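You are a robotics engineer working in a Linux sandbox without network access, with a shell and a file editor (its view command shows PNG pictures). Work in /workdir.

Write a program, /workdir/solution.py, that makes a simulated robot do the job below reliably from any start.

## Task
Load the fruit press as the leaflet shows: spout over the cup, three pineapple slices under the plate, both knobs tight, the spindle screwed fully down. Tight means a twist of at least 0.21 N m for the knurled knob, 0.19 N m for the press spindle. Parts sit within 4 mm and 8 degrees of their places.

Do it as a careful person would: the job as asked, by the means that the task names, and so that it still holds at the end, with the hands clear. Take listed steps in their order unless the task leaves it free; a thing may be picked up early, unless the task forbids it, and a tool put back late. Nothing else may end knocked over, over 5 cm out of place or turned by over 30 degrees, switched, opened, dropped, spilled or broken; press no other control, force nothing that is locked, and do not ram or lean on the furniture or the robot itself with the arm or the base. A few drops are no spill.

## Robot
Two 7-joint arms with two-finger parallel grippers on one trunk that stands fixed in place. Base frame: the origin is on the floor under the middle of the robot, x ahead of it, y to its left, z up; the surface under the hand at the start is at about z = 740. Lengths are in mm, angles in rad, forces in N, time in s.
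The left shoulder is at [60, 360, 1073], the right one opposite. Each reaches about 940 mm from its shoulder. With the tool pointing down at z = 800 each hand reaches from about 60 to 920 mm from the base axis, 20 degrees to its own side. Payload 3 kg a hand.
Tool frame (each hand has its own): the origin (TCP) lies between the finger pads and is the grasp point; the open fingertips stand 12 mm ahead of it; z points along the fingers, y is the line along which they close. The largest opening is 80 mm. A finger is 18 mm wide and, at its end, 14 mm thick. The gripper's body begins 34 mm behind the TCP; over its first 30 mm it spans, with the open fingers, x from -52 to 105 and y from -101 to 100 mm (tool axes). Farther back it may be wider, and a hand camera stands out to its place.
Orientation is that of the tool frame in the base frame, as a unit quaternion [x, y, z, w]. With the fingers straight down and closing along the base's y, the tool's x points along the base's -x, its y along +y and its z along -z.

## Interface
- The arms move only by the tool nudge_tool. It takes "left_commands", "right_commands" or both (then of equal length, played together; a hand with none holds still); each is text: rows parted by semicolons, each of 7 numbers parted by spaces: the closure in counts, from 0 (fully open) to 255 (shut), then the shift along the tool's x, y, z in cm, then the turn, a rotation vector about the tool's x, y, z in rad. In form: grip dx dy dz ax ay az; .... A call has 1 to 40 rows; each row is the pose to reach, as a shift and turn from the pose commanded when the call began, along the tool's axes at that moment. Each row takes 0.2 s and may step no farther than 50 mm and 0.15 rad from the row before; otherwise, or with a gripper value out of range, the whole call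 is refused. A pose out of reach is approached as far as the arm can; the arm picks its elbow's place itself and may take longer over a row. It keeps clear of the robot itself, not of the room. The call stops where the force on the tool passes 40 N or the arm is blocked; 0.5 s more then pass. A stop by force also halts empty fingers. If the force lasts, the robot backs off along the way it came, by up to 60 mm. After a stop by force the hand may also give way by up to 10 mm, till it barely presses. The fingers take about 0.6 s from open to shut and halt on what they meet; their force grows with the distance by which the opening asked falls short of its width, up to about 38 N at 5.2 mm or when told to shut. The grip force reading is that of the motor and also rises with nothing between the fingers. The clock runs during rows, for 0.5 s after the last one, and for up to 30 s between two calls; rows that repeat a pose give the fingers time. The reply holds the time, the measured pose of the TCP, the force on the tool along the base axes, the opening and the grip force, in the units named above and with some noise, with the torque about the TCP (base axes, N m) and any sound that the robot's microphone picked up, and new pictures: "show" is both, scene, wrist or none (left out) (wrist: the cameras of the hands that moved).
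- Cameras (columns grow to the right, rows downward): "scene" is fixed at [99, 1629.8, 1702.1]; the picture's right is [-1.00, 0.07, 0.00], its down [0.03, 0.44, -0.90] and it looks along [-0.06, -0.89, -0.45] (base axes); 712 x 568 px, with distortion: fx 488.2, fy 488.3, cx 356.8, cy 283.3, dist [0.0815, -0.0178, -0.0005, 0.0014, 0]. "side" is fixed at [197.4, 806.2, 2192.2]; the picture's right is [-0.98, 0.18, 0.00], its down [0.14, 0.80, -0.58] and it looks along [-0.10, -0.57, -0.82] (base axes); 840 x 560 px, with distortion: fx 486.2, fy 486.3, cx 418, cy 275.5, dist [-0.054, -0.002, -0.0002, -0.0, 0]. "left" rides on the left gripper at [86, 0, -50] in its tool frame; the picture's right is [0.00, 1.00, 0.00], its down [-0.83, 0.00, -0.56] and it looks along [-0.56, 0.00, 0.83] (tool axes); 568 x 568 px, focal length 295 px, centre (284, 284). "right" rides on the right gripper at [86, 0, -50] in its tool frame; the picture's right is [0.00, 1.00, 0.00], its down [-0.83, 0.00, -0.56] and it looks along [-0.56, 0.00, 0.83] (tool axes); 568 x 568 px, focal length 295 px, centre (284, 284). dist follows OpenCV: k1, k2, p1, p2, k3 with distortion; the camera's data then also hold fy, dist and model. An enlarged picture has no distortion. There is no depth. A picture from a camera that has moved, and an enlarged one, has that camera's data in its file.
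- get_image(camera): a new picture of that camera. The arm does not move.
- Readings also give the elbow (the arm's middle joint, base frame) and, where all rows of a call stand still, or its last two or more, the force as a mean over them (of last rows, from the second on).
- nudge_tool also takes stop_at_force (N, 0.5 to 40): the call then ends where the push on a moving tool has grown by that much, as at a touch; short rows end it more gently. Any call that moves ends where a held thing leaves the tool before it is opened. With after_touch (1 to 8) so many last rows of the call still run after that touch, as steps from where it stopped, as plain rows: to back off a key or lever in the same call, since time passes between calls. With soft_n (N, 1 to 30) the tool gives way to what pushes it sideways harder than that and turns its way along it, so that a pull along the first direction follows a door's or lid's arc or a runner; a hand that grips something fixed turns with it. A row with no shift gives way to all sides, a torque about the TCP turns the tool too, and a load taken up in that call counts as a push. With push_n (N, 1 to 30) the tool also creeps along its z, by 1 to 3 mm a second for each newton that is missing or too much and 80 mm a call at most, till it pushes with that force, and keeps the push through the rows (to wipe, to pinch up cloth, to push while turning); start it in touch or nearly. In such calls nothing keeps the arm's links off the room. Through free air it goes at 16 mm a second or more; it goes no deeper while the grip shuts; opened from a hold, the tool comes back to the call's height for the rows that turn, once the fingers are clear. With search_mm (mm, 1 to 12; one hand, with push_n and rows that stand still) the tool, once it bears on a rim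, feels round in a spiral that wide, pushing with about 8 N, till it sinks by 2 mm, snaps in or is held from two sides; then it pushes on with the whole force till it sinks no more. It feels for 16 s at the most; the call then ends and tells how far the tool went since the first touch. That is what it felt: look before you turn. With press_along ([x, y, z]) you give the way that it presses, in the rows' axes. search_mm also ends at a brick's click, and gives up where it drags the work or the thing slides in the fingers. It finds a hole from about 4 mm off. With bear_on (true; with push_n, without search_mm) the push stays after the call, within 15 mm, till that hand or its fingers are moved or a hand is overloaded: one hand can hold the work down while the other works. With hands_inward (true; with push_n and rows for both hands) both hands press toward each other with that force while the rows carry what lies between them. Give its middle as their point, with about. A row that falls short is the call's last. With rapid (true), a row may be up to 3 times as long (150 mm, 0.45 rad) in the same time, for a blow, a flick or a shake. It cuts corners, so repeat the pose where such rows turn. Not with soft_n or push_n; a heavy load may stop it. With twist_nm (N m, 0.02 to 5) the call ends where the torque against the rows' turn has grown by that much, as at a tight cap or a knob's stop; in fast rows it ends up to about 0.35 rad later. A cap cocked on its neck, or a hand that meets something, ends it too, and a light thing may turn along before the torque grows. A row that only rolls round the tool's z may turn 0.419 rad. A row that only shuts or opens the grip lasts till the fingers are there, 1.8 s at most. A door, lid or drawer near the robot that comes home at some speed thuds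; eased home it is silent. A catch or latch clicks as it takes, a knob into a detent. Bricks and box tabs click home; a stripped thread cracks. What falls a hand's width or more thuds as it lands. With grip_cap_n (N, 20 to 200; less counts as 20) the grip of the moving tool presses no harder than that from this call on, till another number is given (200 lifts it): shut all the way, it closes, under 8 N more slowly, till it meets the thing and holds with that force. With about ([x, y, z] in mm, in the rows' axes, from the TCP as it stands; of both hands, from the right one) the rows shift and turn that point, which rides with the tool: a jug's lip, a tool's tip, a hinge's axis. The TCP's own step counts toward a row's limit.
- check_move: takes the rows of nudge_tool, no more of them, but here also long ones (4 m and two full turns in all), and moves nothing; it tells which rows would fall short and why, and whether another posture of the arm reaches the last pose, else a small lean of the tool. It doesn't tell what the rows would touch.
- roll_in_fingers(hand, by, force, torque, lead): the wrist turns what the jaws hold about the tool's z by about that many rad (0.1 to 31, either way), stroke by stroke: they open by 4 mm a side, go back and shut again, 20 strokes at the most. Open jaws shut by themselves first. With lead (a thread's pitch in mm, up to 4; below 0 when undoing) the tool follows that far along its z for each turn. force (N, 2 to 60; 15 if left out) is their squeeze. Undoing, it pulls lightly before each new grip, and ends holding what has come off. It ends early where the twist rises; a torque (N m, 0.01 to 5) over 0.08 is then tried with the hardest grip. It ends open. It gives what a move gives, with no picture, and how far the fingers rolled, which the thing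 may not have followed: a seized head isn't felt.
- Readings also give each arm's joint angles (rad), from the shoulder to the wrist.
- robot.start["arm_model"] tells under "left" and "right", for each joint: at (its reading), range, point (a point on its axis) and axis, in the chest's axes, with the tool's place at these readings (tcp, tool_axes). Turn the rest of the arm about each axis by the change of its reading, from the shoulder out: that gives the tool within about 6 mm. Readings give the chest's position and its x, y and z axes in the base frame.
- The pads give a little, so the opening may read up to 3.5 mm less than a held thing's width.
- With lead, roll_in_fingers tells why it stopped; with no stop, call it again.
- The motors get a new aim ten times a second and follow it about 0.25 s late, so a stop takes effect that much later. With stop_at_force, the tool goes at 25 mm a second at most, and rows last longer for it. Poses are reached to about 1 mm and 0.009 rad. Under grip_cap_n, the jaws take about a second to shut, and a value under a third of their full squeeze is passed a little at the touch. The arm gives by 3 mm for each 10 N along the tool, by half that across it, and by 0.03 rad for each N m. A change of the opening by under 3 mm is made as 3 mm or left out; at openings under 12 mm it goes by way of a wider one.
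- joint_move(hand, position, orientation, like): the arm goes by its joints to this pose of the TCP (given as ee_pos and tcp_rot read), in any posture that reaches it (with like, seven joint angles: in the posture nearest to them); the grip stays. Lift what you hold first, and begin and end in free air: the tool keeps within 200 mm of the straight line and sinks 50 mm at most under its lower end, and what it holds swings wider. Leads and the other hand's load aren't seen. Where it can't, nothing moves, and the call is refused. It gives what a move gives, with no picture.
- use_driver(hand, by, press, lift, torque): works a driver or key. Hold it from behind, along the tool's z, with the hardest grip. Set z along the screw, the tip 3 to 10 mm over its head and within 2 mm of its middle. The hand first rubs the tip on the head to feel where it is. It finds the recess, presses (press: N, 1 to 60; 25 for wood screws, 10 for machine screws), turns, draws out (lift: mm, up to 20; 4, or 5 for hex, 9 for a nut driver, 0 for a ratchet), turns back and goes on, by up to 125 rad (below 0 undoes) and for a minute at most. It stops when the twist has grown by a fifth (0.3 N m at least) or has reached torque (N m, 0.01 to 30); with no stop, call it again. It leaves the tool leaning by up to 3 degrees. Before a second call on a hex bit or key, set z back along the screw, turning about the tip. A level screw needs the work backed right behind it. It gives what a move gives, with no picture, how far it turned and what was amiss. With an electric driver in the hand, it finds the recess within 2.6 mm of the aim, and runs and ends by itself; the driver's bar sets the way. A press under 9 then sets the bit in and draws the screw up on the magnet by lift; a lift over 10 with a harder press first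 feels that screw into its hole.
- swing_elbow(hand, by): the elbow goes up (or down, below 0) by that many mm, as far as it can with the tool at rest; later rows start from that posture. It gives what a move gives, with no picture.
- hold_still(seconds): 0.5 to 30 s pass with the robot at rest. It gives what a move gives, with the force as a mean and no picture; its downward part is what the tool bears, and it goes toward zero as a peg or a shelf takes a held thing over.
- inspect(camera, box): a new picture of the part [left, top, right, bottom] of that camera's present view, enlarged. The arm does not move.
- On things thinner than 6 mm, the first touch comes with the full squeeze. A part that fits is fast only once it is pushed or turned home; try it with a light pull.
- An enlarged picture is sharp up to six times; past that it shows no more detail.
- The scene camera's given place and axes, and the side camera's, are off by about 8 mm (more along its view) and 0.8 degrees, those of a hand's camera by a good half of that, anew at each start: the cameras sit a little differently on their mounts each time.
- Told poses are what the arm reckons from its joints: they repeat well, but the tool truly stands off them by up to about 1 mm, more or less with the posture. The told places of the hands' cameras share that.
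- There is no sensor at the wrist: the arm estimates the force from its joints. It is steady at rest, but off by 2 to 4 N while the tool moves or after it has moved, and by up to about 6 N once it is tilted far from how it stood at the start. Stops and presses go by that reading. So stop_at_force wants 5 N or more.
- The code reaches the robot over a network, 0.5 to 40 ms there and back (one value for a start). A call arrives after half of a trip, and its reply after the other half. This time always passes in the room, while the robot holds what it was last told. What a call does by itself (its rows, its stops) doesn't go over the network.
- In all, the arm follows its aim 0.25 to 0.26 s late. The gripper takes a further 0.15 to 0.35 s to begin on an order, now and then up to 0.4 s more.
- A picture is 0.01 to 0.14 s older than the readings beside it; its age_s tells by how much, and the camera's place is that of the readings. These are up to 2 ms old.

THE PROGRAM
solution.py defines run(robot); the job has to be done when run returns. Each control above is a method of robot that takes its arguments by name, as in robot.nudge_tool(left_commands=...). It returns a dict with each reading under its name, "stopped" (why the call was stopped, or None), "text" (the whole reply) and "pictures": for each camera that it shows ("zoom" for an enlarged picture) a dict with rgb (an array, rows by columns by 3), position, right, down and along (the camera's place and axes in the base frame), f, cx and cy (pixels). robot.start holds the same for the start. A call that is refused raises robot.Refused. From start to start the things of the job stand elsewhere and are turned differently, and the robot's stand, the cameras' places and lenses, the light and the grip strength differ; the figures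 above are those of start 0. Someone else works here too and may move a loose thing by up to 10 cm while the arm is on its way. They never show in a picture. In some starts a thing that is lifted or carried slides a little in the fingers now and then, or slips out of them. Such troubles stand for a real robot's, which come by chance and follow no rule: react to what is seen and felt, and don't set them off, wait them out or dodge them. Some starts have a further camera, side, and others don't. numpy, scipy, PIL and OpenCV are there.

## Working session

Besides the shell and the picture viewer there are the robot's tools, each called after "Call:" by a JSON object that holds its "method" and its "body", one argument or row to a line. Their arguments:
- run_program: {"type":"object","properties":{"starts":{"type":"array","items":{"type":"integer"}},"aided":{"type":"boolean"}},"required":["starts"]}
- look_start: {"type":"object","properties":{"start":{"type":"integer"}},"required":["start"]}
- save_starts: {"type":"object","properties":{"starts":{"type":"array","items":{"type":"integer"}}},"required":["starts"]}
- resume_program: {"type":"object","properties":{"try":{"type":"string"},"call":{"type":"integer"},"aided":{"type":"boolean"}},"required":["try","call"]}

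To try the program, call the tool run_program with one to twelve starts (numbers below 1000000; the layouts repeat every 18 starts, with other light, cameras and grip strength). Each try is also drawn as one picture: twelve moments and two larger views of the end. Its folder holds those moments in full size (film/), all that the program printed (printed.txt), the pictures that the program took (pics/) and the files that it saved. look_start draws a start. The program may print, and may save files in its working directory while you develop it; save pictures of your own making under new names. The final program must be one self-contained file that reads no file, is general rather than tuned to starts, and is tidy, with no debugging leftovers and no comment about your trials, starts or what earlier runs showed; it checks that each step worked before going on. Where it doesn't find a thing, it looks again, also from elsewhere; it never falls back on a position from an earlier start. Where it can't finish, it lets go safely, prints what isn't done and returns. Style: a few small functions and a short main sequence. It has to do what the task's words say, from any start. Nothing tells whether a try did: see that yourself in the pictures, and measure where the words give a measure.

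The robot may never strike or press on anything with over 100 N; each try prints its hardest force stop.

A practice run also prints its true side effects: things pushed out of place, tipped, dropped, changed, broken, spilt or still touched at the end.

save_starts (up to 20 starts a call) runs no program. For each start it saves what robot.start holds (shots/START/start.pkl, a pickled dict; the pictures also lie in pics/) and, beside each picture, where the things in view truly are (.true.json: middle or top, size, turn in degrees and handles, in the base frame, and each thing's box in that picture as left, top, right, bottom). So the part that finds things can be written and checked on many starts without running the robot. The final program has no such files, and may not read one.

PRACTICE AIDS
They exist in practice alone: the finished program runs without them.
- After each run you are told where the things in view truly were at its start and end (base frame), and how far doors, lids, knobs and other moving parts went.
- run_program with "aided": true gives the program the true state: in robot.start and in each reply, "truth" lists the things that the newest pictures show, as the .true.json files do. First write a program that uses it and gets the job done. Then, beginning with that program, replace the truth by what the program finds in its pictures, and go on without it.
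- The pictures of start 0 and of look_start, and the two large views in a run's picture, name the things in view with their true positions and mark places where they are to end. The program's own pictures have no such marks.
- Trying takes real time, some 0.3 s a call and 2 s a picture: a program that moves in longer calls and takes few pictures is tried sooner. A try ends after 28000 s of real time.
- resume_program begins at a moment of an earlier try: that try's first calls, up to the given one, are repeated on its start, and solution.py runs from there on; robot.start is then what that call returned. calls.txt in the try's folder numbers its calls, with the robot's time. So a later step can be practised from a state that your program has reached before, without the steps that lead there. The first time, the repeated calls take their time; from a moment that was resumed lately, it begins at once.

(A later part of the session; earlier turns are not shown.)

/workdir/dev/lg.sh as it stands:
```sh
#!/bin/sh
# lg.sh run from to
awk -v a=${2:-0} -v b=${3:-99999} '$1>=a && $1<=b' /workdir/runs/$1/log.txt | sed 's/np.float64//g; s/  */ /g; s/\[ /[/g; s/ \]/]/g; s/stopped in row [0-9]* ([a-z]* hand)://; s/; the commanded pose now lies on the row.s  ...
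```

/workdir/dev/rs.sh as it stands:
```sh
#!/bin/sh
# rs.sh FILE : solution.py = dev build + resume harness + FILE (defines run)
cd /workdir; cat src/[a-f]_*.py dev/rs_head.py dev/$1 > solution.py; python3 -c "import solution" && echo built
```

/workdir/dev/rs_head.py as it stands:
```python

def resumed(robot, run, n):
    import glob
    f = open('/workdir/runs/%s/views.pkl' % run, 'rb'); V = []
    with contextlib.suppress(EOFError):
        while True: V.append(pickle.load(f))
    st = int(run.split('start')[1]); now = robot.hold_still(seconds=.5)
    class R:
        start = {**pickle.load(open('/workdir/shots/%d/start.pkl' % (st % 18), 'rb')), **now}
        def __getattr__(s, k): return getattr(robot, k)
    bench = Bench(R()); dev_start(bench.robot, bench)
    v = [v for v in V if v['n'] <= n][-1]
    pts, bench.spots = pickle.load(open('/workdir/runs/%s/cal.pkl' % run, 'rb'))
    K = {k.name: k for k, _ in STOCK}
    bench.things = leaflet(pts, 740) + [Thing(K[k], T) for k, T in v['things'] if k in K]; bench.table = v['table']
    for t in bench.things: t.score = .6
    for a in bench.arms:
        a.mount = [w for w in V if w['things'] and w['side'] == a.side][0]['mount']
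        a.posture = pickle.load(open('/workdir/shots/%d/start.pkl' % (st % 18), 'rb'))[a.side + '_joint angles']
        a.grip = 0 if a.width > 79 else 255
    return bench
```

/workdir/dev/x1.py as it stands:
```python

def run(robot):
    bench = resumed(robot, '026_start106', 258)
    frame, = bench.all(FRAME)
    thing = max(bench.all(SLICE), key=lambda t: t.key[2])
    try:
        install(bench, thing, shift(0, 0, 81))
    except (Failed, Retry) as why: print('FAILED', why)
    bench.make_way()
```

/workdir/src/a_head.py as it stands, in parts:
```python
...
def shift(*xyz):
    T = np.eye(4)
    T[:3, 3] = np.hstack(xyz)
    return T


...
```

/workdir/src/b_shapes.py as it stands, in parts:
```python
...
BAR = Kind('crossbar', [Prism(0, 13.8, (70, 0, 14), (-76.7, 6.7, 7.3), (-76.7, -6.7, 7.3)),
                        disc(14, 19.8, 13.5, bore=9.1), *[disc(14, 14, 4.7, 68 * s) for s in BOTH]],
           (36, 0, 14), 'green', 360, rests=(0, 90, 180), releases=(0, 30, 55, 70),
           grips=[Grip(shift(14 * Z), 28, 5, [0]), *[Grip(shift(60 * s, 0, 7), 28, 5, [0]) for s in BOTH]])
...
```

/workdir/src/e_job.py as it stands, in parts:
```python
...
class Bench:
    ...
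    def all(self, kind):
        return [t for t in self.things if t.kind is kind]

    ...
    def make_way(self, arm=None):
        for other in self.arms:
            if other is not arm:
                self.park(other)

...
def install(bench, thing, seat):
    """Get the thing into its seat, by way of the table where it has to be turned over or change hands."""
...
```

```bash
cd /workdir && sed -n 1,380p src/e_job.py
```

```text
# ---------------------------------------------------------------- the bench

# Lookout poses of the left hand (x, y, z, heading, lean); the right hand's are their mirror images.
LOOKOUTS = [(500, 400, 1060, 0, 20), (620, 420, 1020, -75, 5), (640, 300, 1020, 70, 25), (600, 200, 1040, 20, 38),
            (470, 120, 1000, -10, -12), (660, 60, 1010, -100, 22), (560, 40, 1000, 25, 10)]
MIDDLE, EXTENT = np.array([610., -50, 0]), (280, 650)       # the part of the table that they overlook
CLOSE, FAR, ALL_OVER = 80, 190, None                        # from how far off to look at a thing
SEARCHES = [(CLOSE, 150), (FAR, 220), (ALL_OVER, (370, 700))]       # ever wider, each with its reach
STOCK = [(FRAME, 1), (TRAY, 1), (BOARD, 1), (BAR, 1), (SLICE, 3), (PAN, 1), (SLEEVE, 1), (CUP, 1),
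         (SPINDLE, 1), (KNOB, 2), (PLATE, 1)]


class Bench:
    """What stands on the table, and how the hands look at it and keep clear of it."""

    def __init__(self, robot):
        self.robot, self.arms = robot, [Arm(robot, 'left'), Arm(robot, 'right')]
        self.things, self.table, self.spots = [], 740, None
        self.room = 8                           # the gap between an open finger and what it is to take
        self.doubted = []                       # things that may no longer be where they were seen
        self.seats = {}                         # the parts that are done, with their seats
        self.blocked = []                       # grasps that the hand could not get to

    def all(self, kind):
        return [t for t in self.things if t.kind is kind]

    def besides(self, thing):
        return [t for t in self.things if t is not thing]

    def place(self, seat):
        """The pose of a seat that is given in the frame's axes."""
        return level(self.all(FRAME)[0].pose @ seat)

    def distance(self, thing, seat):
        return norm((thing.pose - self.place(seat))[:3, 3])

    def under(self, thing, reach=0):
        """The place on the table to search round: the one under the thing, or for a search all over, the middle."""
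        return (MIDDLE if np.ndim(reach) else thing.key * [1, 1, 0]) + self.table * Z

    def opening(self, thing):
        return min(thing.grip.width + 2 * self.room, 80)

    def on_frame(self, thing):
        frame, = self.all(FRAME)
        return bool(thing.kind.grips) and np.isfinite(frame.entry(thing.key[None], -Z)[0])

    def loose(self):
        """The parts that still lie about."""
        loads = [arm.load for arm in self.arms]
        return [t for t in self.things if t.kind.grips and t not in loads and not self.on_frame(t)]

    def rise(self, arm, T, width=80, spare=0):
        """How far the hand at T has to be raised to clear all things. With room to spare, it and its load
        also clear any loose part wherever that may have been moved to."""
        things = self.besides(arm.load)
        points = np.vstack([np.zeros(3)] + [t.points for t in things])
        floor = max([self.table] + [t.points[:, 2].max() for t in (self.loose() if spare else [])])
        movers = [(BODY, T, self.room / 2), (WRIST, shift(arm.wrist(T)), self.room)]
        if width is not None:
            movers.append((hand(round(width)), T, self.room / 5))
        if spare and arm.load:
            movers.append((arm.load.kind, T @ inv(arm.hold), .6 * arm.load.kind.size * arm.load.grip.rough))
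        need = 0
        for kind, pose, margin in movers:
            own = carry(pose, kind.points)
            gap = min(entry(things, own + 1000 * Z, -Z, margin + spare).min(),
                      Thing(kind, pose).entry(points - 1000 * Z, Z, margin + spare).min())
            need = max(need, 1000 - gap, floor + margin + spare - own[:, 2].min())
        return need

    def cleared(self, arm, T, width=80, spare=0):
        return shift(0, 0, self.rise(arm, T, width, spare)) @ T

    def park(self, arm):
        if norm((arm.aim - arm.park)[:3, 3]) > 30:
            self.cross(arm, arm.park)
        if arm.cramped():
            arm.unwind()

    def make_way(self, arm=None):
        for other in self.arms:
            if other is not arm:
                self.park(other)

    def reaches(self, arm, *poses):
        self.make_way(arm)
        if arm.cramped() and not arm.load:
            self.park(arm)
        return arm.reaches(*poses)

    def cross(self, arm, T):
        """Go up, across at a height that is free, and down to T."""
        height = max(arm.aim[2, 3], T[2, 3])
        height += max(self.rise(arm, at_height(P, height), arm.width, 14) for P in [arm.aim, *arm.path([T], 35, 15)])
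        corners = [at_height(P, height) for P in (arm.aim, T) if P[2, 3] < height - 1]
        arm.go(*[P for P in corners for _ in range(2)], T)

    def travel(self, arm, T):
        self.make_way(arm)
        self.cross(arm, T)

    def above(self, arm, T):
        """Come to stand straight over T, no lower than the hand is now."""
        self.travel(arm, at_height(T, arm.aim[2, 3]))
        if norm((arm.pose - T)[:2, 3]) > 1:
            arm.go(at_height(T, arm.aim[2, 3]))
        if norm((arm.pose - T)[:2, 3]) > 2.5:
            arm.go(shift(0, 0, 30) @ T, step=5, stop_at_force=8)

    def survey(self):
        views = []
        for arm in self.arms:
            arm.open_to(80)
            for x, y, z, heading, lean in LOOKOUTS:
                T = shift(x, y * arm.sign, z) @ turn(Z, heading * arm.sign) @ turn(Y, lean) @ DOWN
                if self.reaches(arm, T):
                    self.travel(arm, T)
                    views.append(arm.look())
        return views

    def take_stock(self):
        views = self.survey()
        self.things = leaflet(calibrate(views), self.table)
        self.spots = bare_spots(views, MIDDLE - 50 * X + self.table * Z)
        for kind, count in STOCK:
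            rests = kind.rests[:{KNOB: 4, SPINDLE: 3, PLATE: 2}.get(kind, 1)]
            found = search(kind, views, self.things, MIDDLE + self.table * Z, EXTENT, rests, count)
            found += [Thing(kind, shift(MIDDLE + self.table * Z)) for _ in range(count - len(found))]
            for thing in found:
                thing.settle()
                if kind is FRAME and thing.score > kind.least:
                    self.table = thing.pose[2, 3]
                if kind in (TRAY, BOARD):
                    thing.pose = at_height(thing.pose, self.table)
                    fit(thing, views, self.things, LYING, around=8)
                log(' stock', said(thing))  # dev
            self.things += [t for t in found if kind not in (TRAY, BOARD) or t.score > kind.least]
        frame, = self.all(FRAME)
        self.locate_frame()
        for thing in self.besides(frame):
            thing.pose = shift(0, 0, frame.pose[2, 3] - self.table) @ thing.pose
        self.table = frame.pose[2, 3]

    def views_of(self, thing, distance):
        """Pictures of the thing from two sides, by the hand that sees it best."""
        if distance is ALL_OVER:
            return self.survey()
        points, options = thing.points[::3], []
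        for heading, lean in itertools.product(range(0, 360, 30), (-10, 10, 35)):
            T = shift(thing.key) @ turn(Z, heading) @ turn(Y, lean) @ DOWN @ shift(0, 0, -distance - thing.kind.size)
            ways = unit(carry(T, CAMERA) - points)
            facing = np.isinf(thing.entry(points, ways, -.4))
            hidden = np.isfinite(entry(self.besides(thing), points, ways, -.4))[facing]
            options += [(arm.strain(T) / 2 + 12 * hidden.mean(), arm, T, unit(ways.mean(0))) for arm in self.arms]
        views = []
        while options and len(views) < 2:
            options.sort(key=lambda option: option[0])
            cost, arm, T, way = options.pop(0)
            if np.isfinite(cost) and self.reaches(arm, T := self.cleared(arm, T, spare=16)):
                if arm.grip:
                    arm.open_to(80)
                self.travel(arm, T)
                views.append(arm.look())
                options = [(c + norm(rotvec(inv(T) @ P)) / 90, a, P, w) for c, a, P, w in options
                           if a is arm and w @ way < .92]
        return views

    def track_frame(self, views, reach):
        """Follow the frame, and with it the things that stand on it."""
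        frame, = self.all(FRAME)
        riders = [t for t in self.things if self.on_frame(t) and all(t is not arm.load for arm in self.arms)]
        others, old = [t for t in self.besides(frame) if t not in riders], level(frame.pose, FRAME.key)

        def carried(pose):
            return [Thing(t.kind, level(pose, FRAME.key) @ inv(old) @ t.pose) for t in riders]

        found = [Thing(FRAME, old)]
        if fit(found[0], views, others + riders, around=5) < FRAME.least + .1:
            prisms = [p.placed(inv(old) @ t.pose) for t in riders if tilt(t.pose) < 10 for p in t.kind.prisms]
            whole = Kind('loaded frame', FRAME.prisms + prisms, FRAME.key, period=360)
            for guess in search(whole, views, others, self.under(frame, reach), reach, whole.rests):
                found.append(Thing(FRAME, shift(guess.key - frame.key) @ old))
                home_in(found[-1], views, others + carried(found[-1].pose), 6, range(-180, 180, 5))
                fit(found[-1], views, others + carried(found[-1].pose))
        best = max(found, key=lambda t: t.score)
        log('  track', said(best), 'moved', best.key - frame.key, 'scores', [round(float(t.score), 2) for t in found])  # dev
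        frame.score = best.score
        if best.score >= FRAME.least:
            for rider, moved in zip(riders, carried(best.pose)):
                rider.pose = moved.pose
            frame.pose = best.pose
        return best.score >= FRAME.least

    def locate_frame(self):
        frame, = self.all(FRAME)
        for distance, reach in SEARCHES:
            before = frame.key
            if self.track_frame(self.views_of(frame, distance), reach):
                in_place = distance is CLOSE and norm(frame.key - before) < 20
                if in_place or self.track_frame(self.views_of(frame, CLOSE), 120):
                    return frame.settle()
        raise Failed("can't find the press")

    def examine(self, thing, seat):
        """The best match close to where the thing is thought to be, and the pictures that show it."""
        kind, others, views = thing.kind, self.besides(thing), self.views_of(thing, CLOSE)
        found = [Thing(kind, thing.pose)]
        fit(found[0], views, others, around=5)
        if seat is not None and self.distance(thing, seat) < 25 and self.track_frame(views, 120):
            found.append(Thing(kind, self.place(seat)))
            found[1].score = fit(found[1], views, others, LYING, (1.5, 1, 1), around=5) + .1
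        elif kind is KNOB:
            found += search(kind, views, others, self.under(thing), 10, kind.rests)
        elif abs(tilt(found[0].pose) - kind.rests[0]) > 5:
            found = [refine(found[0], views, others, self.table)]
        best = max(found, key=lambda t: t.score)
        log('  track', said(best), 'moved', best.key - thing.key, 'scores', [round(float(t.score), 2) for t in found])  # dev
        return best, views

    def hunt(self, thing, views, reach):
        """Matches within reach of the thing's last place: first lying as it does on a table, then propped anyhow."""
        kind, others, middle, foot = thing.kind, self.besides(thing), self.under(thing, reach), self.under(thing)
        yield from search(kind, views, others, middle, reach, kind.rests, 2)
        yield from search(kind, views, others, foot, 150, ANYHOW, 2)

    def locate(self, thing, seat=None):
        """Find the thing from close by. Where it isn't plainly there, search ever wider and keep the best match."""
        last, least = Thing(thing.kind, thing.pose), thing.kind.least
        best, views = self.examine(thing, seat)
        tried, sure = [best], least + .12
        for distance, reach in SEARCHES:
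            if best.score >= sure:
                break
            thing.pose = last.pose
            for guess in self.hunt(thing, views if distance is CLOSE else self.views_of(thing, distance), reach):
                log('  guess', said(guess))  # dev
                stale = any(alike(guess, t) and guess.score < t.score + .1 for t in tried)
                if guess.score > max(least, best.score - .1) and not stale:
                    thing.pose = guess.pose
                    match, shown = self.examine(thing, seat)
                    tried, thing.pose = tried + [guess, match], last.pose
                    if match.score > best.score:
                        best, views = match, shown
                    if best.score >= least + .2:
                        break
            sure = least if alike(best, last) else least + .2
        if best.score < least:
            raise Failed("can't find the " + thing.kind.name)
        thing.pose, thing.score = best.pose, best.score
        thing.settle()
        self.notice(views, thing)

    def notice(self, views, known):
        """Doubt every loose part near the known one whose place looks empty, unless it often did so."""
        for thing in [t for t in self.loose() if 0 < norm(t.key - known.key) < 260 and t.alarms < 2]:
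            others = self.besides(thing)
            in_view = np.mean([view.shows(thing.points[::3], others) for view in views]) > .3
            if in_view and fit(Thing(thing.kind, thing.pose), views, others, FLAT, around=4) < .6 * thing.kind.least:
                log('  doubt', said(thing))  # dev
                self.doubted.append(thing)
                thing.alarms += 1

    def look_again(self, known):
        """Find the doubted things anew; one that stays hidden is searched for once more when its turn comes."""
        done = [known]
        while fresh := [t for t in self.doubted if t not in done]:
            done.append(fresh[0])
            with contextlib.suppress(Failed):
                self.locate(fresh[0], self.seats.get(fresh[0]))
        self.doubted = []

    def sight(self, arm, T):
        """Two pictures from either side of T: seen thus, the camera's errors are alike at every grasp and seat."""
        sides = [T @ shift(0, 32 * side, 0) for side in BOTH]
        height = max(self.cleared(arm, P, arm.width, 16)[2, 3] for P in (T, *sides))
        views = []
        for P in sorted(sides, key=lambda P: norm((P - arm.aim)[:3, 3])):
            self.travel(arm, at_height(P, height))
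            views.append(arm.look())
        return views


# ---------------------------------------------------------------- planning

def holds(grip, leans):
    """The tool's poses in a thing's frame."""
    return np.array([turn(Z, way) @ grip.pose @ turn(Z, flip) @ turn(Y, lean) @ DOWN
                     for way in grip.ways for flip in (0, 180) for lean in leans])


def easiest(bench, thing, arms, options, goals):
    """The least awkward arm, hold and goal with which the thing can be taken and put down, if there are any."""
    kind, grip, held, known = thing.kind, thing.grip, arms[0].load is thing, {}

    def checked(arm, T, width, slack):
        key = arm, width, *np.round(T.ravel(), 1)
        if key not in known:
            P = bench.cleared(arm, T, width)
            known[key] = P if P[2, 3] - T[2, 3] <= slack and bench.reaches(arm, shift(0, 0, 30) @ P, P) else None
        return known[key]

    def cost(arm, T, slack):
        lowest = (T[..., 2, :3] @ BODY.points[::7].T).min(-1) + T[..., 2, 3]
        return np.where(lowest + slack > bench.table, arm.strain(T), np.inf)

    slack, drop = grip.slack * (1.3 - bench.room / 10), 12 if grip.rough else 4 if kind is SLICE else 1.5
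    costs = np.array([cost(arm, goals[:, None] @ options, slack + drop)
                      + (0 if held else cost(arm, thing.pose @ options, slack)) for arm in arms])
    costs += 2 * (1 + options[:, 2, 2]) + 8 * (kind is PAN) * (options[:, 1, 0] > 0)
    for T in bench.blocked:
        costs += 11 * (norm((thing.pose @ options - T) * [50, 50, 50, 1], axis=(1, 2)) < 30)
    for index in np.argsort(costs, axis=None)[:(costs < 30).sum()]:
        a, g, h = np.unravel_index(index, costs.shape)
        arm = arms[a]
        grasp = arm.pose if held else checked(arm, thing.pose @ options[h], bench.opening(thing), slack)
        if grasp is not None:
            hold, load, arm.load = inv(thing.pose) @ grasp, arm.load, thing
            end = checked(arm, goals[g] @ hold, grip.release, drop)
            arm.load = load
            if end is not None:
                log('  plan', arm.side, 'cost %.1f' % costs[a, g, h], 'room', bench.room, 'w', thing.grip.width, 'pick', arm.angles(grasp), 'put', arm.angles(end), len(known))  # dev
                return arm, options[h], goals[g]


def plan(bench, thing, goals, grips, leans):
    """How to bring the thing to one of the goals, with as much room round the hand as there is."""
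    carrier = [arm for arm in bench.arms if arm.load is thing]
    choices = itertools.product([thing.grip] if carrier else grips, (8, 5, 3))
    for thing.grip, bench.room in sorted(choices, key=lambda choice: choice[1] < 5):
        options = carrier[0].hold[None] if carrier else holds(thing.grip, leans)
        if way := easiest(bench, thing, carrier or bench.arms, options, np.array(goals)):
            return way
    log('  no plan')  # dev


def rough_grips(bench, thing):
    """Pinches from above wherever the thing, as it lies, has two fairly parallel sides and nothing else would
    come between the fingers; the most central first."""
    points, middle = thing.points, carry(thing.pose, thing.kind.middle)
    others = np.vstack([t.points for t in bench.besides(thing)])
    sites = sorted([middle, *points[::len(points) // 24]], key=lambda site: norm(site - middle))

    def between(T, points, reach, more=0):
        x, y, z = carry(inv(T), points).T
        return y[(abs(x) < 9 + more) & (abs(y) < reach) & (z > -12 - more)]

    for site in sites:
        poses = [shift(site + 3 * Z) @ turn(Z, way) for way in range(0, 180, 15)]
        spans = [between(T, points, 72) for T in poses]
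        widths = np.array([np.ptp(span) if len(span) else np.inf for span in spans])
        steady = widths < np.minimum(np.roll(widths, 1), np.roll(widths, -1)) + 1.5
        for T, span, width in itertools.compress(zip(poses, spans, widths), steady):
            T = T @ shift(0, span.min() + width / 2, 0)
            parallel = np.ptp(between(T, points, 72, 4)) < min(width + 5, 72)
            if parallel and not len(between(T, others, width / 2 + 8, -2)):
                yield Grip(inv(thing.pose) @ T, width, 3, [0], True)


def plan_aside(bench, thing):
    """A plan to put the thing on a bare spot in easy reach of both hands, as nearly upright as can be,
    and turned toward the way in which it goes on the frame."""
    kind, (frame,) = thing.kind, bench.all(FRAME)
    spots = bench.spots[bench.spots[:, 3] > min(kind.size + 25, bench.spots[:, 3].max() - 1)]
    points = np.vstack([t.points[::5] for t in bench.besides(thing)])
    room = np.minimum(spots[:, 3], norm(spots[:, None, :2] - points[:, :2], axis=2).min(1)).clip(0, kind.size + 90)
    spot = spots[(room - .15 * norm(spots[:, :2] - [480, -100], axis=1)).argmax()]

    def goals(T, headings):
        T = T @ shift(-kind.middle)
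        foot = shift(spot[:2], bench.table - carry(T, kind.points)[:, 2].min())
        return [foot @ turn(Z, heading) @ T for heading in headings]

    for lean in kind.releases:
        headings = range(-60, 61, 15) if lean > 60 and not kind.period else range(0, 360, 15)
        if kind.period and not lean:
            headings = bearing(frame.pose[:3, 0]) + np.arange(-75, 76, 15)
        ends = goals(turn(kind.grips[0].pose[:3, 1], lean), headings)
```

```bash
cd /workdir && sed -n 380,730p src/e_job.py
```

```text
        ends = goals(turn(kind.grips[0].pose[:3, 1], lean), headings)
        if way := plan(bench, thing, ends, kind.grips, range(-180, 180, 10)):
            return way
    for share in (1, .7, .4, 0):
        righted = turn(swing(thing.pose[:3, 2], Z), share) @ shift(-thing.pose[:3, 3]) @ thing.pose
        ends = goals(righted, range(0, 360, 30))
        if way := plan(bench, thing, ends, rough_grips(bench, thing), range(-40, 41, 20)):
            return way


def lies_flat(bench, thing):
    """Whether all of the thing lies over one surface, at the tilt that it has there."""
    over = np.isfinite(entry(bench.besides(thing), thing.points, -Z))
    return over.all() == over.any() and abs(tilt(thing.pose) - thing.kind.rests[0]) < 4


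def plan_seat(bench, thing, goal):
    """A plan to seat the thing, in a hold that suits its fit and lets the camera see it go in."""
    if thing.kind is SPINDLE and not lies_flat(bench, thing):
        return None                             # propped up, its tilt is too unsure to aim its tip
    goals = [goal @ turn(Z, a) for a in range(0, 1 if thing.kind.period else 360, 15)]
    leans = {KNOB: range(-20, 21, 10), SPINDLE: range(-50, 1, 10)}.get(thing.kind, range(-40, 41, 10))
    return plan(bench, thing, goals, thing.kind.grips[:1], leans)


# ---------------------------------------------------------------- handling

def take(bench, arm, thing, hold):
    """Bring the open fingers down round the thing and shut them."""
    width, before = bench.opening(thing), thing.key
    views = bench.sight(arm, shift(0, 0, 55) @ thing.pose @ hold)
    seen = Thing(thing.kind, thing.pose)
    fit(seen, views, bench.besides(thing), FLAT, around=5)
    log('  sight', said(seen), 'moved', seen.key - before)  # dev
    if seen.score < thing.kind.least - .1 or norm(seen.key - before) > 7:
        raise Retry('it is not where it was')
    bench.notice(views, thing)
    if bench.doubted:
        raise Retry('something near it has been moved')
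    thing.pose = seen.pose if thing.kind.period else shift(seen.key - before) @ thing.pose
    grasp = bench.cleared(arm, thing.pose @ hold, width)
    arm.open_to(width)
    bench.above(arm, grasp)
    if arm.lower(grasp, 4) > 2.5 or norm((arm.pose - grasp)[:3, 3]) > 4:
        bench.blocked.append(grasp)
        raise Retry('something is in the way')
    arm.open_to(0, grip_cap_n=20 if thing.kind is SLICE else 200)
    log('  grip', arm.width)  # dev
    if not thing.grip.holds(arm.width, 4):
        raise Retry('the fingers missed it')


def pick(bench, arm, thing, hold):
    take(bench, arm, thing, hold)
    centred = (inv(arm.pose) @ thing.pose @ hold)[:3, 3] * [1, 0, 1]
    arm.origin, arm.load, arm.hold = thing.pose, thing, hold @ shift(-centred)
    arm.seeming = inv(arm.pose) @ in_fingers(arm, arm.look(), arm.pose @ inv(arm.hold), (0,)).pose
    arm.lift(40)


def in_fingers(arm, view, pose, drops):
    """The load as the picture has it, free to have slid down and swung between the fingers."""
    found = [Thing(arm.load.kind, shift(0, 0, -drop) @ pose) for drop in drops]
    for t in found:
        fit(t, [view], [], (4, .5, 4, 1, 8, .5), (4, 3, 2, 1.4, 1, 1), axes=arm.pose[:3, :3])
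    return max(found, key=lambda t: t.score)


def check_hold(arm, view):
    """Follow the load where it has moved in the fingers; tells whether it has plainly done so."""
    if arm.lost():
        raise Retry('it slipped out')
    same = Thing(arm.load.kind, arm.pose @ arm.seeming)
    best = in_fingers(arm, view, same.pose, (0, 4, 8, 12, 16))
    fit(same, [view], [], (.2,) * 6, (1, 1))
    log('  hold same %.2f best %.2f' % (same.score, best.score), 'moved', delta(arm, best, same), 'bias', delta(arm, same, arm.load)[[0, 2, 4]], 'w', arm.width, said(arm.load))  # dev
    if best.score > same.score + .06:
        arm.load.pose = best.pose @ inv(arm.seeming) @ inv(arm.hold)
        arm.seeming, arm.hold = inv(arm.pose) @ best.pose, inv(arm.load.pose) @ arm.pose
    return same.score < max(best.score / 2, .15)


def let_go(arm):
    thing, arm.load = arm.load, None
    arm.open_to(thing.grip.release)
    arm.lift(45)


def set_down(bench, arm, goal):
    bench.travel(arm, bench.cleared(arm, shift(0, 0, 30) @ goal @ arm.hold, arm.width, 16))
    check_hold(arm, arm.look())
    arm.lower(bench.cleared(arm, goal @ arm.hold, arm.load.grip.release), 2.5)
    let_go(arm)


def seat_in(bench, views, thing, seat):
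    """The seat's pose in these pictures: by the part that takes the thing where that shows, else by the frame."""
    frame, = bench.all(FRAME)
    for guide in bench.all({SLICE: SLEEVE, PLATE: SLEEVE, SPINDLE: BAR}.get(thing.kind)):
        seen = Thing(guide.kind, level(guide.pose))
        if fit(seen, views, bench.besides(guide), FLAT, around=3) > guide.kind.least:
            log('  guide', said(seen), (seen.pose - bench.place(seat))[:2, 3])  # dev
            return shift((seen.pose - bench.place(seat))[:2, 3], 0) @ bench.place(seat)
    in_view = views[-1].shows(frame.points, [thing]).mean() > .15
    if in_view and not bench.track_frame(views, 120) and frame.alarms < 2:
        frame.alarms += 1
        raise Retry('the press is not where it was')
    return bench.place(seat)


def put(bench, arm, seat):
    """Lower the load into its seat, given in the frame's axes."""
    thing = arm.load
    mishap(bench, arm, seat)  # dev
    for _ in range(3):
        views = bench.sight(arm, shift(0, 0, 35) @ bench.place(seat) @ arm.hold)
        check_hold(arm, views[-1])
        goal = seat_in(bench, views, thing, seat)
        T = bench.cleared(arm, goal @ arm.hold, thing.grip.release)
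        bench.above(arm, T)
        arm.lower(shift(0, 0, 30) @ T, 5)
        short = arm.lower(shift(0, 0, -1) @ T, 2) - 1
        if short > 3 and not arm.lost() and thing.kind is not SLICE:
            arm.feel_round()
            if check_hold(arm, arm.look()):
                raise Retry('it gave way in the fingers')
            short = arm.pose[2, 3] - T[2, 3]
        log('  put short %.1f' % short, 'off', (arm.pose - T)[:2, 3])  # dev
        if arm.lost():
            raise Retry('it slipped out')
        if short <= 3:
            return let_go(arm)
        arm.lift(45)
    raise Retry("it doesn't go in")


def recover(bench):
    """Bring the hands into a clear state: empty, open and raised."""
    for arm in bench.arms:
        if arm.load:
            arm.read(bench.robot.hold_still(seconds=1.5), arm.aim)
            if arm.lost():
                arm.load = None
                bench.doubted += [t for t in bench.seats if t.kind in (CUP, PAN)]       # it may have fallen on them
        if arm.load:
            way = plan_aside(bench, arm.load)
            set_down(bench, arm, way[2] if way else arm.origin)
        elif arm.grip:
            arm.open_to(max(80 - arm.grip / 255 * 80, arm.width + 7))
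            arm.lift(45)


def from_above(bench, point, width, headings=range(0, 360, 15)):
    """The arm and pose for working straight down at that point, if there are any."""
    poses = np.array([shift(point) @ turn(Z, heading) @ DOWN for heading in headings])
    for cost, a, i in sorted((c, a, i) for a, arm in enumerate(bench.arms) for i, c in enumerate(arm.strain(poses))):
        arm = bench.arms[a]
        if np.isfinite(cost) and bench.rise(arm, poses[i], width) < 1 and bench.reaches(arm, poses[i]):
            return arm, poses[i]


def centre_slice(bench, thing, seat):
    """Drag a slice that lies to one side of the sleeve to the middle, with the shut fingertips."""
    for _ in range(3):
        by = (bench.place(seat) - thing.pose)[:3, 3] * [1, 1, 0]
        way = norm(by) > 2.5 and from_above(bench, thing.key + by / 2 + 12 * Z, None)
        if not way:
            return
        arm, T = way
        bench.travel(arm, bench.cleared(arm, shift(-by / 2) @ T, arm.width, 16))
        arm.open_to(0, grip_cap_n=20)
        arm.lower(shift(6 * Z - by / 2) @ T, 5)
        arm.move(shift(-3 * Z - by / 2) @ T, step=1.5, stop_at_force=5)
        arm.move(shift(by) @ arm.pose, step=1)
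        arm.lift(70)
        thing.pose = shift(by) @ thing.pose
        bench.locate(thing, seat)


def topple(bench, thing, foot, radius):
    """Lay a thing that stands on its edge flat on that place, with the shut fingertips that high on its top face."""
    kind, facing, path = thing.kind, unit(thing.pose[:3, 2] * [1, 1, 0]), []
    spot = kind.points[:, 2].max() * Z + radius * unit(thing.pose[2, :3] * [1, 1, 0])
    start, off = shift(-thing.pose[:3, 3]) @ thing.pose, (carry(thing.pose, kind.middle) - foot)[:2]
    for share in np.linspace(0, 1, 8):
        T = turn(swing(start[:3, 2], Z), share) @ start @ shift(-kind.middle)
        T = shift(foot + [*(1 - share) * off, -carry(T, kind.points)[:, 2].min()]) @ T
        path.append(carry(T, spot) + 9 * facing + 12 * Z)
    way = from_above(bench, path[-1], None, bearing(facing) + np.array([0, 180, -20, 20, 160, 200]))
    if not way:
        raise Failed('no hand reaches down on the ' + kind.name)
    arm, end = way
    path = [shift(point - path[-1]) @ end for point in [path[0] + 4 * facing, *path]]
    bench.travel(arm, bench.cleared(arm, path[0], arm.width, 16))
    arm.open_to(0, grip_cap_n=20)
    arm.lower(path[0], 5)
    arm.move(*path[1:], step=1.5, stop_at_force=7)
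    arm.lift(70)
    thing.pose = T


def lay_flat(bench, thing, seat):
    """Topple a slice that is on edge in the sleeve, or the crossbar on its side on the bare table; tells if it did."""
    points, goal = thing.points, bench.place(seat)[:3, 3]
    foot = points[points[:, 2].argmin()] - goal
    if thing.kind is SLICE and norm(foot[:2]) < 34 and abs(foot[2]) < 7:
        topple(bench, thing, goal, 21)
    elif thing.kind is BAR and abs(thing.pose[2, 1]) > .9 and np.isinf(entry(bench.besides(thing), points, -Z, 35)).all():
        topple(bench, thing, at_height(thing.pose, bench.table)[:3, 3] - 14 * thing.pose[:3, 2] * [1, 1, 0], 10)
    else:
        return False
    return True


def seated(bench, thing, seat):
    off = inv(bench.place(seat)) @ thing.pose
    miss = carry(off, thing.kind.key) - thing.kind.key
    turned = norm(rotvec(off)) if thing.kind.period else tilt(off)
    log('  seat', thing.kind.name, miss, '%.1f' % turned)  # dev
    across, height, degrees = {SLICE: (8, 5, 12), KNOB: (8, 3.5, 12), SPINDLE: (9, 3.5, 7)}.get(thing.kind, (5, 3, 5))
    return norm(miss[:2]) < across and abs(miss[2]) < height and turned < degrees


def attempts(bench, name, step):
    """Repeat a step till it tells that it is done. After a mishap, clear up and look at all that lies near."""
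    tidy = True
    for _ in range(14):
        try:
            if not tidy:
                recover(bench)
            tidy = True
            if bench.all(FRAME)[0].score < FRAME.least:
                bench.locate_frame()
            if step():
                return
        except Retry as why:
            print('%s: %s; trying again' % (name, why))
            log('RETRY', name, why)  # dev
            hand_at = max(bench.arms, key=lambda arm: norm((arm.pose - arm.park)[:3, 3])).pose[:2, 3]
            bench.doubted += [t for t in bench.loose() if norm(t.key[:2] - hand_at) < 230]
            tidy = False
    raise Failed('the %s is not in place' % name)


def install(bench, thing, seat):
    """Get the thing into its seat, by way of the table where it has to be turned over or change hands."""
    kind, (frame,) = thing.kind, bench.all(FRAME)
    release = at_height(seat, 122) if kind is SLICE else seat
    log('INSTALL', kind.name)  # dev

    def step():
        bench.locate(thing, seat)
        if seated(bench, thing, seat):
            if kind is SLICE:
                centre_slice(bench, thing, seat)
            bench.seats[thing] = seat
            return True
        bench.look_again(thing)
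        if lay_flat(bench, thing, seat):
            return False
        astray = [t for t, at in bench.seats.items() if t.kind in (CUP, PAN) and bench.distance(t, at) > 12]
        if astray and astray != list(bench.seats)[-1:]:
            raise Failed('the %s has been knocked out of its place' % astray[0].kind.name)
        if astray and np.isinf(frame.entry(thing.points, -Z, 5)).all():
            return install(bench, astray[0], bench.seats.pop(astray[0]))
        direct = not astray and plan_seat(bench, thing, bench.place(release))
        way = direct or plan_aside(bench, thing)
        if not way:
            raise Failed('there is no way to take the ' + kind.name)
        arm, hold, goal = way
        local = inv(frame.pose) @ goal
        pick(bench, arm, thing, hold)
        if direct:
            put(bench, arm, local)
            thing.pose = bench.place(seat)
        else:
            set_down(bench, arm, goal)

    attempts(bench, kind.name, step)


def screw(bench, thing, lead):
    """Turn a part that stands on its thread; tells whether it got tight."""
    kind = thing.kind
    bench.look_again(thing)
    thing.pose, thing.grip, bench.room = level(thing.pose, kind.key), kind.grips[0], 6
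    way = from_above(bench, (thing.pose @ thing.grip.pose)[:3, 3] + 6 * Z, bench.opening(thing))
    if not way:
        raise Failed('no hand reaches down on the ' + kind.name)
    arm, T = way
    take(bench, arm, thing, inv(thing.pose) @ T)
    before = arm.pose[2, 3]
    tight = any(arm.twist(by, lead, torque) for by, torque in ((20, .27), (20, .27), (12, .27), (4, .24)))
    tight = tight and arm.width < thing.grip.width + 22         # else the fingers caught on something beside it
    tight = tight and (arm.twist(1, lead, .36) or arm.twist(2, lead, .24))
    thing.pose = shift(0, 0, arm.pose[2, 3] - before) @ thing.pose
    arm.lift(45)
    return tight


def fasten(bench, thing, seat, travel, lead):
    """Stand a part on its thread, that far over its seat, and screw it down tight."""

    def step():
        bench.locate(thing, seat)
        if bench.distance(thing, seat) > travel + 10:
            install(bench, thing, shift(0, 0, travel) @ seat)
        log('TIGHTEN', thing.kind.name)  # dev
        tight = screw(bench, thing, lead)
        bench.locate(thing, seat)
        return tight and seated(bench, thing, seat)

    attempts(bench, thing.kind.name, step)


def load_press(bench, todo):
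    bench.take_stock()
    frame, = bench.all(FRAME)
    by_distance = lambda kind: sorted(bench.all(kind), key=lambda t: norm(t.key - frame.key))
    for kind, seat in (CUP, shift(0, -92, 12)), (PAN, shift(0, 0, 56)), (SLEEVE, shift(0, 0, 60)):
        install(bench, *bench.all(kind), seat)
        todo.pop(0)
    for layer, thing in enumerate(by_distance(SLICE)):
        install(bench, thing, shift(0, 0, 64 + 17 * layer))
    todo.pop(0)
    for kind, seat in (PLATE, shift(0, 0, 115)), (BAR, shift(0, 0, 152)):
        install(bench, *bench.all(kind), seat)
        todo.pop(0)
    for side, thing in zip(BOTH, by_distance(KNOB)):
        fasten(bench, thing, shift(68 * side, 0, 166), 7, 1.25)
    todo.pop(0)
    fasten(bench, *bench.all(SPINDLE), shift(0, 0, 139.5), 12, 2)
    todo.pop(0)


def run(robot):
    bench, todo = Bench(robot), ['cup', 'pan', 'sleeve', 'slices', 'plate', 'crossbar', 'knobs', 'spindle']
    dev_start(robot, bench)  # dev
    try:
        load_press(bench, todo)
    except (Failed, Retry, robot.Refused) as why:
        print('Stopped: %s. Not done: %s.' % (why, ', '.join(todo)))
        log('FAILED', why)  # dev
    for clear_up in (recover, Bench.make_way):
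        with contextlib.suppress(Retry, robot.Refused):
            clear_up(bench)
    log('END')  # dev
```

```bash
cd /workdir && dev/rs.sh x1.py && W=200 dev/lg.sh 029_start112 600 760 | head -70; ls runs/029_start112 runs/029_start110
```

```text
built
 660 770 plan left cost 3.8 room 8 w 58.24984843600953 pick [362.2 -198.4 765.5 10. -17.3 0. -150.] put [386.1 -131.2 771.7 -9.3 19.5 0. -93.4] 2
 664 793 sight crossbar 0.81 [360.6 -148.9 754.8] t89.2 [err [0.5 0.9 0.7] t90] moved [0.6 -0.9 1.]
 668 801 grip 20.9
 673 809 hold same 0.04 best 0.07 moved [2.9 5.1 13.6 -0.1 0.8 0.1] bias [-0.5 0.1 -1.] w 19.8 crossbar 0.83 [338.1 -113.3 890.3] t53.6 [err [-12.2 15.4 -2.3] t71]
 678 830 unwind left [-2.332, 1.019, 2.267, 2.58, -0.721, 1.421, 0.38]
 679 835 unwound [-0.347, -0.632, 0.08, 2.642, 0.052, 1.126, -0.3]
 685 842 track crossbar -0.06 [397.6 -152.2 756.4] t143.1 [err [-12.2 9.7 5.] t90] moved [59.3 -39.2 -7.9] scores [-0.06]
 685 842 guess crossbar 0.79 [378.6 -104.3 753.8] t89.8 [err [-0.6 -0.5 -0.3] t90]
 691 854 track crossbar 0.83 [378.5 -102.5 754.] t89.2 [err [-0.8 1.3 -0.2] t90] moved [-0.1 1.8 0.1] scores [0.83]
 691 854 seat crossbar [21.7 -248.2 -152.] 178.1
 691 854 no plan
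 691 854 no plan
 691 854 no plan
 691 854 no plan
 691 854 no plan
 696 862 no plan
runs/029_start110:
cal.pkl
calls.txt
film
film.png
log.txt
pics
printed.txt
solution.py
texts.txt
trace.txt
views.pkl

runs/029_start112:
cal.pkl
calls.txt
film
film.png
log.txt
pics
printed.txt
reach.txt
solution.py
texts.txt
trace.txt
views.pkl
```

Call:
{"method": "resume_program", "body": {
  "try": "026_start106",
  "call": 257,
  "aided": true
}}

```text
start 106: the program ran to its end; ended at 527 s after 59 calls; force stops 0; side effects: none; picture: runs/030_start106/film.png
truly, at the start (base frame, mm): fruit press frame middle [723.0, -53.0, 829.0], turned -93.0 degrees; juice cup middle [766.0, 381.0, 760.0], turned 159.0 degrees; spouted juice pan middle [748.0, 157.0, 755.0], turned -90.0 degrees; perforated sleeve middle [745.0, 278.0, 779.0], turned 14.0 degrees; pineapple slice middle [465.0, 228.0, 748.0], turned 108.0 degrees; pineapple slice middle [548.0, 382.0, 748.0], turned 89.0 degrees; pineapple slice middle [638.0, 129.0, 752.0], turned 10.0 degrees; press plate middle [691.0, -445.0, 757.0], turned 174.0 degrees; press crossbar middle [700.0, -305.0, 770.0], turned -90.0 degrees; knurled knob middle [787.0, -243.0, 759.0], turned -177.0 degrees; knurled knob middle [566.0, -423.0, 749.0], turned -30.0 degrees; press spindle middle [780.0, -372.0, 767.0], turned -26.0 degrees; red press tray middle [710.0, 215.0, 745.0], turned -90.0 degrees; press parts board middle [700.0, -305.0, 765.0], turned -90.0 degrees
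truly, at the end (base frame, mm): fruit press frame middle [723.0, -53.0, 829.0], turned -93.0 degrees; juice cup middle [660.0, -50.0, 772.0], turned 166.0 degrees; spouted juice pan middle [739.0, -54.0, 807.0], turned -92.0 degrees; perforated sleeve middle [754.0, -55.0, 835.0], turned -5.0 degrees; pineapple slice middle [753.0, -55.0, 829.0], turned 70.0 degrees; pineapple slice middle [548.0, 382.0, 748.0], turned 89.0 degrees; press plate middle [691.0, -445.0, 757.0], turned 174.0 degrees; press crossbar middle [700.0, -305.0, 770.0], turned -90.0 degrees; knurled knob middle [787.0, -243.0, 759.0], turned -177.0 degrees; knurled knob middle [566.0, -423.0, 749.0], turned -30.0 degrees; press spindle middle [780.0, -372.0, 767.0], turned -26.0 degrees
```

```bash
cd /workdir && cat > dev/x3.py <<'EOF'

def run(robot):
    bench = resumed(robot, '029_start112', 691)
    bar, = bench.all(BAR)
    try:
        install(bench, bar, shift(0, 0, 152))
    except (Failed, Retry) as why: print('FAILED', why)
    bench.make_way()
EOF
dev/rs.sh x3.py; sed -n 686,693p runs/029_start112/calls.txt | cut -c1-150; W=200 dev/lg.sh 029_start112 760 1100 | grep -v "no plan" | head -40; cat dev/lg.sh
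```

```text
built
686 848.0 s check_move
687 851.2 s nudge_tool
688 851.3 s get_image
689 851.3 s check_move
690 854.2 s nudge_tool
691 854.2 s get_image
692 862.3 s nudge_tool
693 862.3 s check_move
 810 862 plan left cost 3.9 room 8 w 58.196943512459825 pick [380.6 -152.8 765.7 10. -17.3 0. -150.] put [386.1 -131.2 771.8 -9.2 19.6 0. -93.5] 2
 814 886 sight crossbar 0.82 [378.9 -103.4 755.2] t89.2 [err [-0.4 0.4 1.] t90] moved [0.4 -0.9 1.2]
 818 894 grip 19.8
 823 901 hold same 0.02 best 0.09 moved [0.2 0. 1.2 0. 1. -0.] bias [-0.5 0.3 -0.] w 19.8 crossbar 0.83 [338.5 -112.2 890.9] t53.4 [err [-12.7 13.5 -1.8] t71]
 834 929 track crossbar -0.05 [398.2 -151.8 756.9] t144.7 [err [-3.5 9.9 7.7] t90] moved [60.1 -39.4 -6.8] scores [-0.05]
 834 929 guess crossbar 0.80 [371.2 -103.3 753.] t90.0 [err [-0.1 0.5 -1.1] t90]
 840 941 track crossbar 0.83 [371.7 -101.5 755.] t89.3 [err [0.4 2.3 0.9] t90] moved [0.4 1.8 2.1] scores [0.83]
 840 941 seat crossbar [20.9 -255.1 -150.9] 178.2
 971 949 plan left cost 3.9 room 8 w 58.17401005929469 pick [373.8 -151.8 766.8 10. -17.3 0. -150.] put [386.1 -131.2 771.8 -9.3 19.6 0. -93.5] 2
 975 973 sight crossbar 0.83 [372.4 -102. 755.7] t89.3 [err [1.2 1.8 1.6] t90] moved [0.8 -0.5 0.7]
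 979 981 grip 21.2
 984 988 hold same 0.03 best 0.08 moved [3.5 5.2 14. 0. 0.2 -0.] bias [-0.8 -0.2 -0.8] w 19.8 crossbar 0.83 [338. -113.1 890.4] t53.5 [err [-12.3 15.5 -1.1] t71]
 989 1009 unwind left [-2.389, 0.986, 2.304, 2.595, -0.684, 1.388, 0.351]
 990 1014 unwound [-0.353, -0.627, 0.086, 2.639, 0.056, 1.129, -0.307]
 996 1021 track crossbar -0.04 [397.6 -151.2 759.4] t144.7 [err [-6.5 12.5 8.4] t90] moved [59. -38.7 -5.4] scores [-0.04]
 996 1021 guess crossbar 0.80 [374.1 -104.5 752.7] t90.2 [err [-0.6 0.2 -1.3] t90]
1002 1033 track crossbar 0.83 [373.8 -103. 754.7] t89.1 [err [-0.8 1.7 0.5] t90] moved [-0.3 1.5 2.] scores [0.83]
1002 1033 seat crossbar [22.4 -252.8 -151.2] 177.7
#!/bin/sh
# lg.sh run from to
awk -v a=${2:-0} -v b=${3:-99999} '$1>=a && $1<=b' /workdir/runs/$1/log.txt | sed 's/np.float64//g; s/  */ /g; s/\[ /[/g; s/ \]/]/g; s/stopped in row [0-9]* ([a-z]* hand)://; s/; the commanded pose now lies on the row.s line, as far along as the tool got//; s/the force on the tool changed by as much as was asked/FORCE/' | cut -c1-${W:-170}
```

Call:
{"method": "resume_program", "body": {
  "try": "029_start112",
  "call": 691,
  "aided": true
}}

```text
start 112: the program ran to its end; ended at 1003 s after 79 calls; force stops 0; side effects: none; picture: runs/031_start112/film.png
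truly, at the start (base frame, mm): fruit press frame middle [598.0, -50.0, 829.0], turned -91.0 degrees; juice cup middle [721.0, 377.0, 760.0], turned 75.0 degrees; spouted juice pan middle [662.0, 140.0, 755.0], turned -89.0 degrees; perforated sleeve middle [697.0, 248.0, 779.0], turned -89.0 degrees; pineapple slice middle [549.0, 281.0, 752.0], turned -89.0 degrees; pineapple slice middle [392.0, 233.0, 748.0], turned 16.0 degrees; pineapple slice middle [553.0, 109.0, 752.0], turned 11.0 degrees; press plate middle [460.0, -340.0, 757.0], turned 38.0 degrees; press crossbar middle [596.0, -314.0, 770.0], turned -86.0 degrees; knurled knob middle [721.0, -321.0, 749.0], turned 27.0 degrees; knurled knob middle [471.0, -441.0, 754.0], turned -80.0 degrees; press spindle middle [672.0, -234.0, 767.0], turned -118.0 degrees; red press tray middle [623.0, 197.0, 745.0], turned -89.0 degrees; press parts board middle [596.0, -314.0, 765.0], turned -86.0 degrees; fruit press leaflet middle [859.0, -120.0, 873.0], turned -90.0 degrees
truly, at the end (base frame, mm): fruit press frame middle [598.0, -50.0, 829.0], turned -91.0 degrees; juice cup middle [536.0, -49.0, 772.0], turned 93.0 degrees; spouted juice pan middle [614.0, -51.0, 807.0], turned -91.0 degrees; perforated sleeve middle [627.0, -51.0, 835.0], turned -105.0 degrees; pineapple slice middle [628.0, -51.0, 829.0], turned -109.0 degrees; pineapple slice middle [627.0, -52.0, 846.0], turned -11.0 degrees; pineapple slice middle [628.0, -50.0, 812.0], turned -10.0 degrees; press plate middle [627.0, -52.0, 866.0], turned 103.0 degrees; press crossbar middle [629.0, -51.0, 902.0], turned 88.0 degrees; knurled knob middle [721.0, -321.0, 749.0], turned 27.0 degrees; knurled knob middle [471.0, -441.0, 754.0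], turned -80.0 degrees; press spindle middle [669.0, -232.0, 767.0], turned -152.0 degrees; press parts board middle [596.0, -314.0, 765.0], turned -86.0 degrees
```

```bash
cd /workdir && W=200 dev/lg.sh 031_start112 | head -50; cat runs/031_start112/printed.txt; W=200 dev/lg.sh 029_start112 1100 | grep -v "no plan" | grep -i "seat cross" 
```

```text
 0 0 INSTALL crossbar
 6 861 track crossbar 0.83 [378.5 -102.5 753.3] t89.2 [err [-0.8 1.3 -0.7] t90] moved [-0.1 1.8 -0.5] scores [0.83]
 6 861 seat crossbar [21.8 -248.2 -152.6] 178.3
 19 893 track crossbar 0.86 [409.9 -105.1 754.7] t0.9 [err [0. 0. 0.3] t0] moved [3.5 -0.7 0.7] scores [0.86]
 19 893 seat crossbar [23.6 -216.7 -151.2] 178.4
 19 893 no plan
 22 900 plan left cost 1.1 room 8 w 28 pick [408.1 -141. 754.7 0. -0. 0. -92.9] put [370. -130. 754.1 0. -0. 0. -196.3] 2
 26 906 sight crossbar 0.82 [410.1 -105.2 754.7] t0.0 [err [0.4 -0.2 0.5] t0] moved [0.2 -0.2 -0.1]
 30 915 grip 28.1
 35 922 hold same 0.65 best 0.65 moved [-0. -0. 0. 0. -0. 0.] bias [0.1 -0.1 0.3] w 28.1 crossbar 0.86 [404.5 -139.9 834.] t0.3 [err [-0.1 -0.2 0.7] t0]
 39 940 unwind left [-1.107, -0.84, 0.728, 2.608, 0.546, 1.281, -0.745]
 40 942 unwound [0.033, -0.653, -0.269, 2.641, -0.175, 1.138, -0.112]
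 47 951 track crossbar 0.85 [404.4 -140.1 755.1] t0.4 [err [-0.2 -0.1 0.8] t0] moved [-0.3 -0.3 0.4] scores [0.85]
 47 951 seat crossbar [58.7 -221.5 -150.8] 75.2
 50 957 plan right cost 0.9 room 8 w 28 pick [369.8 -130.1 755.1 0. -0. 0. 164.] put [627.9 -50.3 906. 0. 0. 0. 88.7] 2
 54 965 sight crossbar 0.81 [403.9 -140.1 753.5] t0.0 [err [-0.7 0. -0.6] t0] moved [-0.5 -0. -1.6]
 58 975 grip 28.1
 65 983 hold same 0.59 best 0.60 moved [0. -0. 0.1 0. 0. 0.] bias [0.4 -0.6 0.2] w 28.1 crossbar 0.85 [658.9 -86.6 946.2] t0.3 [err [-0.4 0.4 -1.] t0]
 65 983 track frame 0.52 [627.7 -50.8 795.3] t0.3 [err [0.1 0.1 -1.3] t0] moved [-0.2 -0.3 -0.6] scores [0.52]
 68 990 put short 0.2 off [0.4 -0.1]
 77 999 track frame 0.64 [627.6 -51.3 797.3] t0.1 [err [-0.2 -0.5 0.5] t0] moved [-0.1 -0.5 2.] scores [0.64]
 77 999 track crossbar 0.84 [627. -87.3 907.3] t0.0 [err [-0.9 -0.3 1.2] t0] moved [0. -0.3 -0.] scores [0.74, 0.84]
 77 999 seat crossbar [0.1 0.6 -0.] 0.2
1159 1114 seat crossbar [106.6 -228.8 -151.1] 25.7
1206 1200 seat crossbar [-0.3 0.8 -0.] 0.0
```

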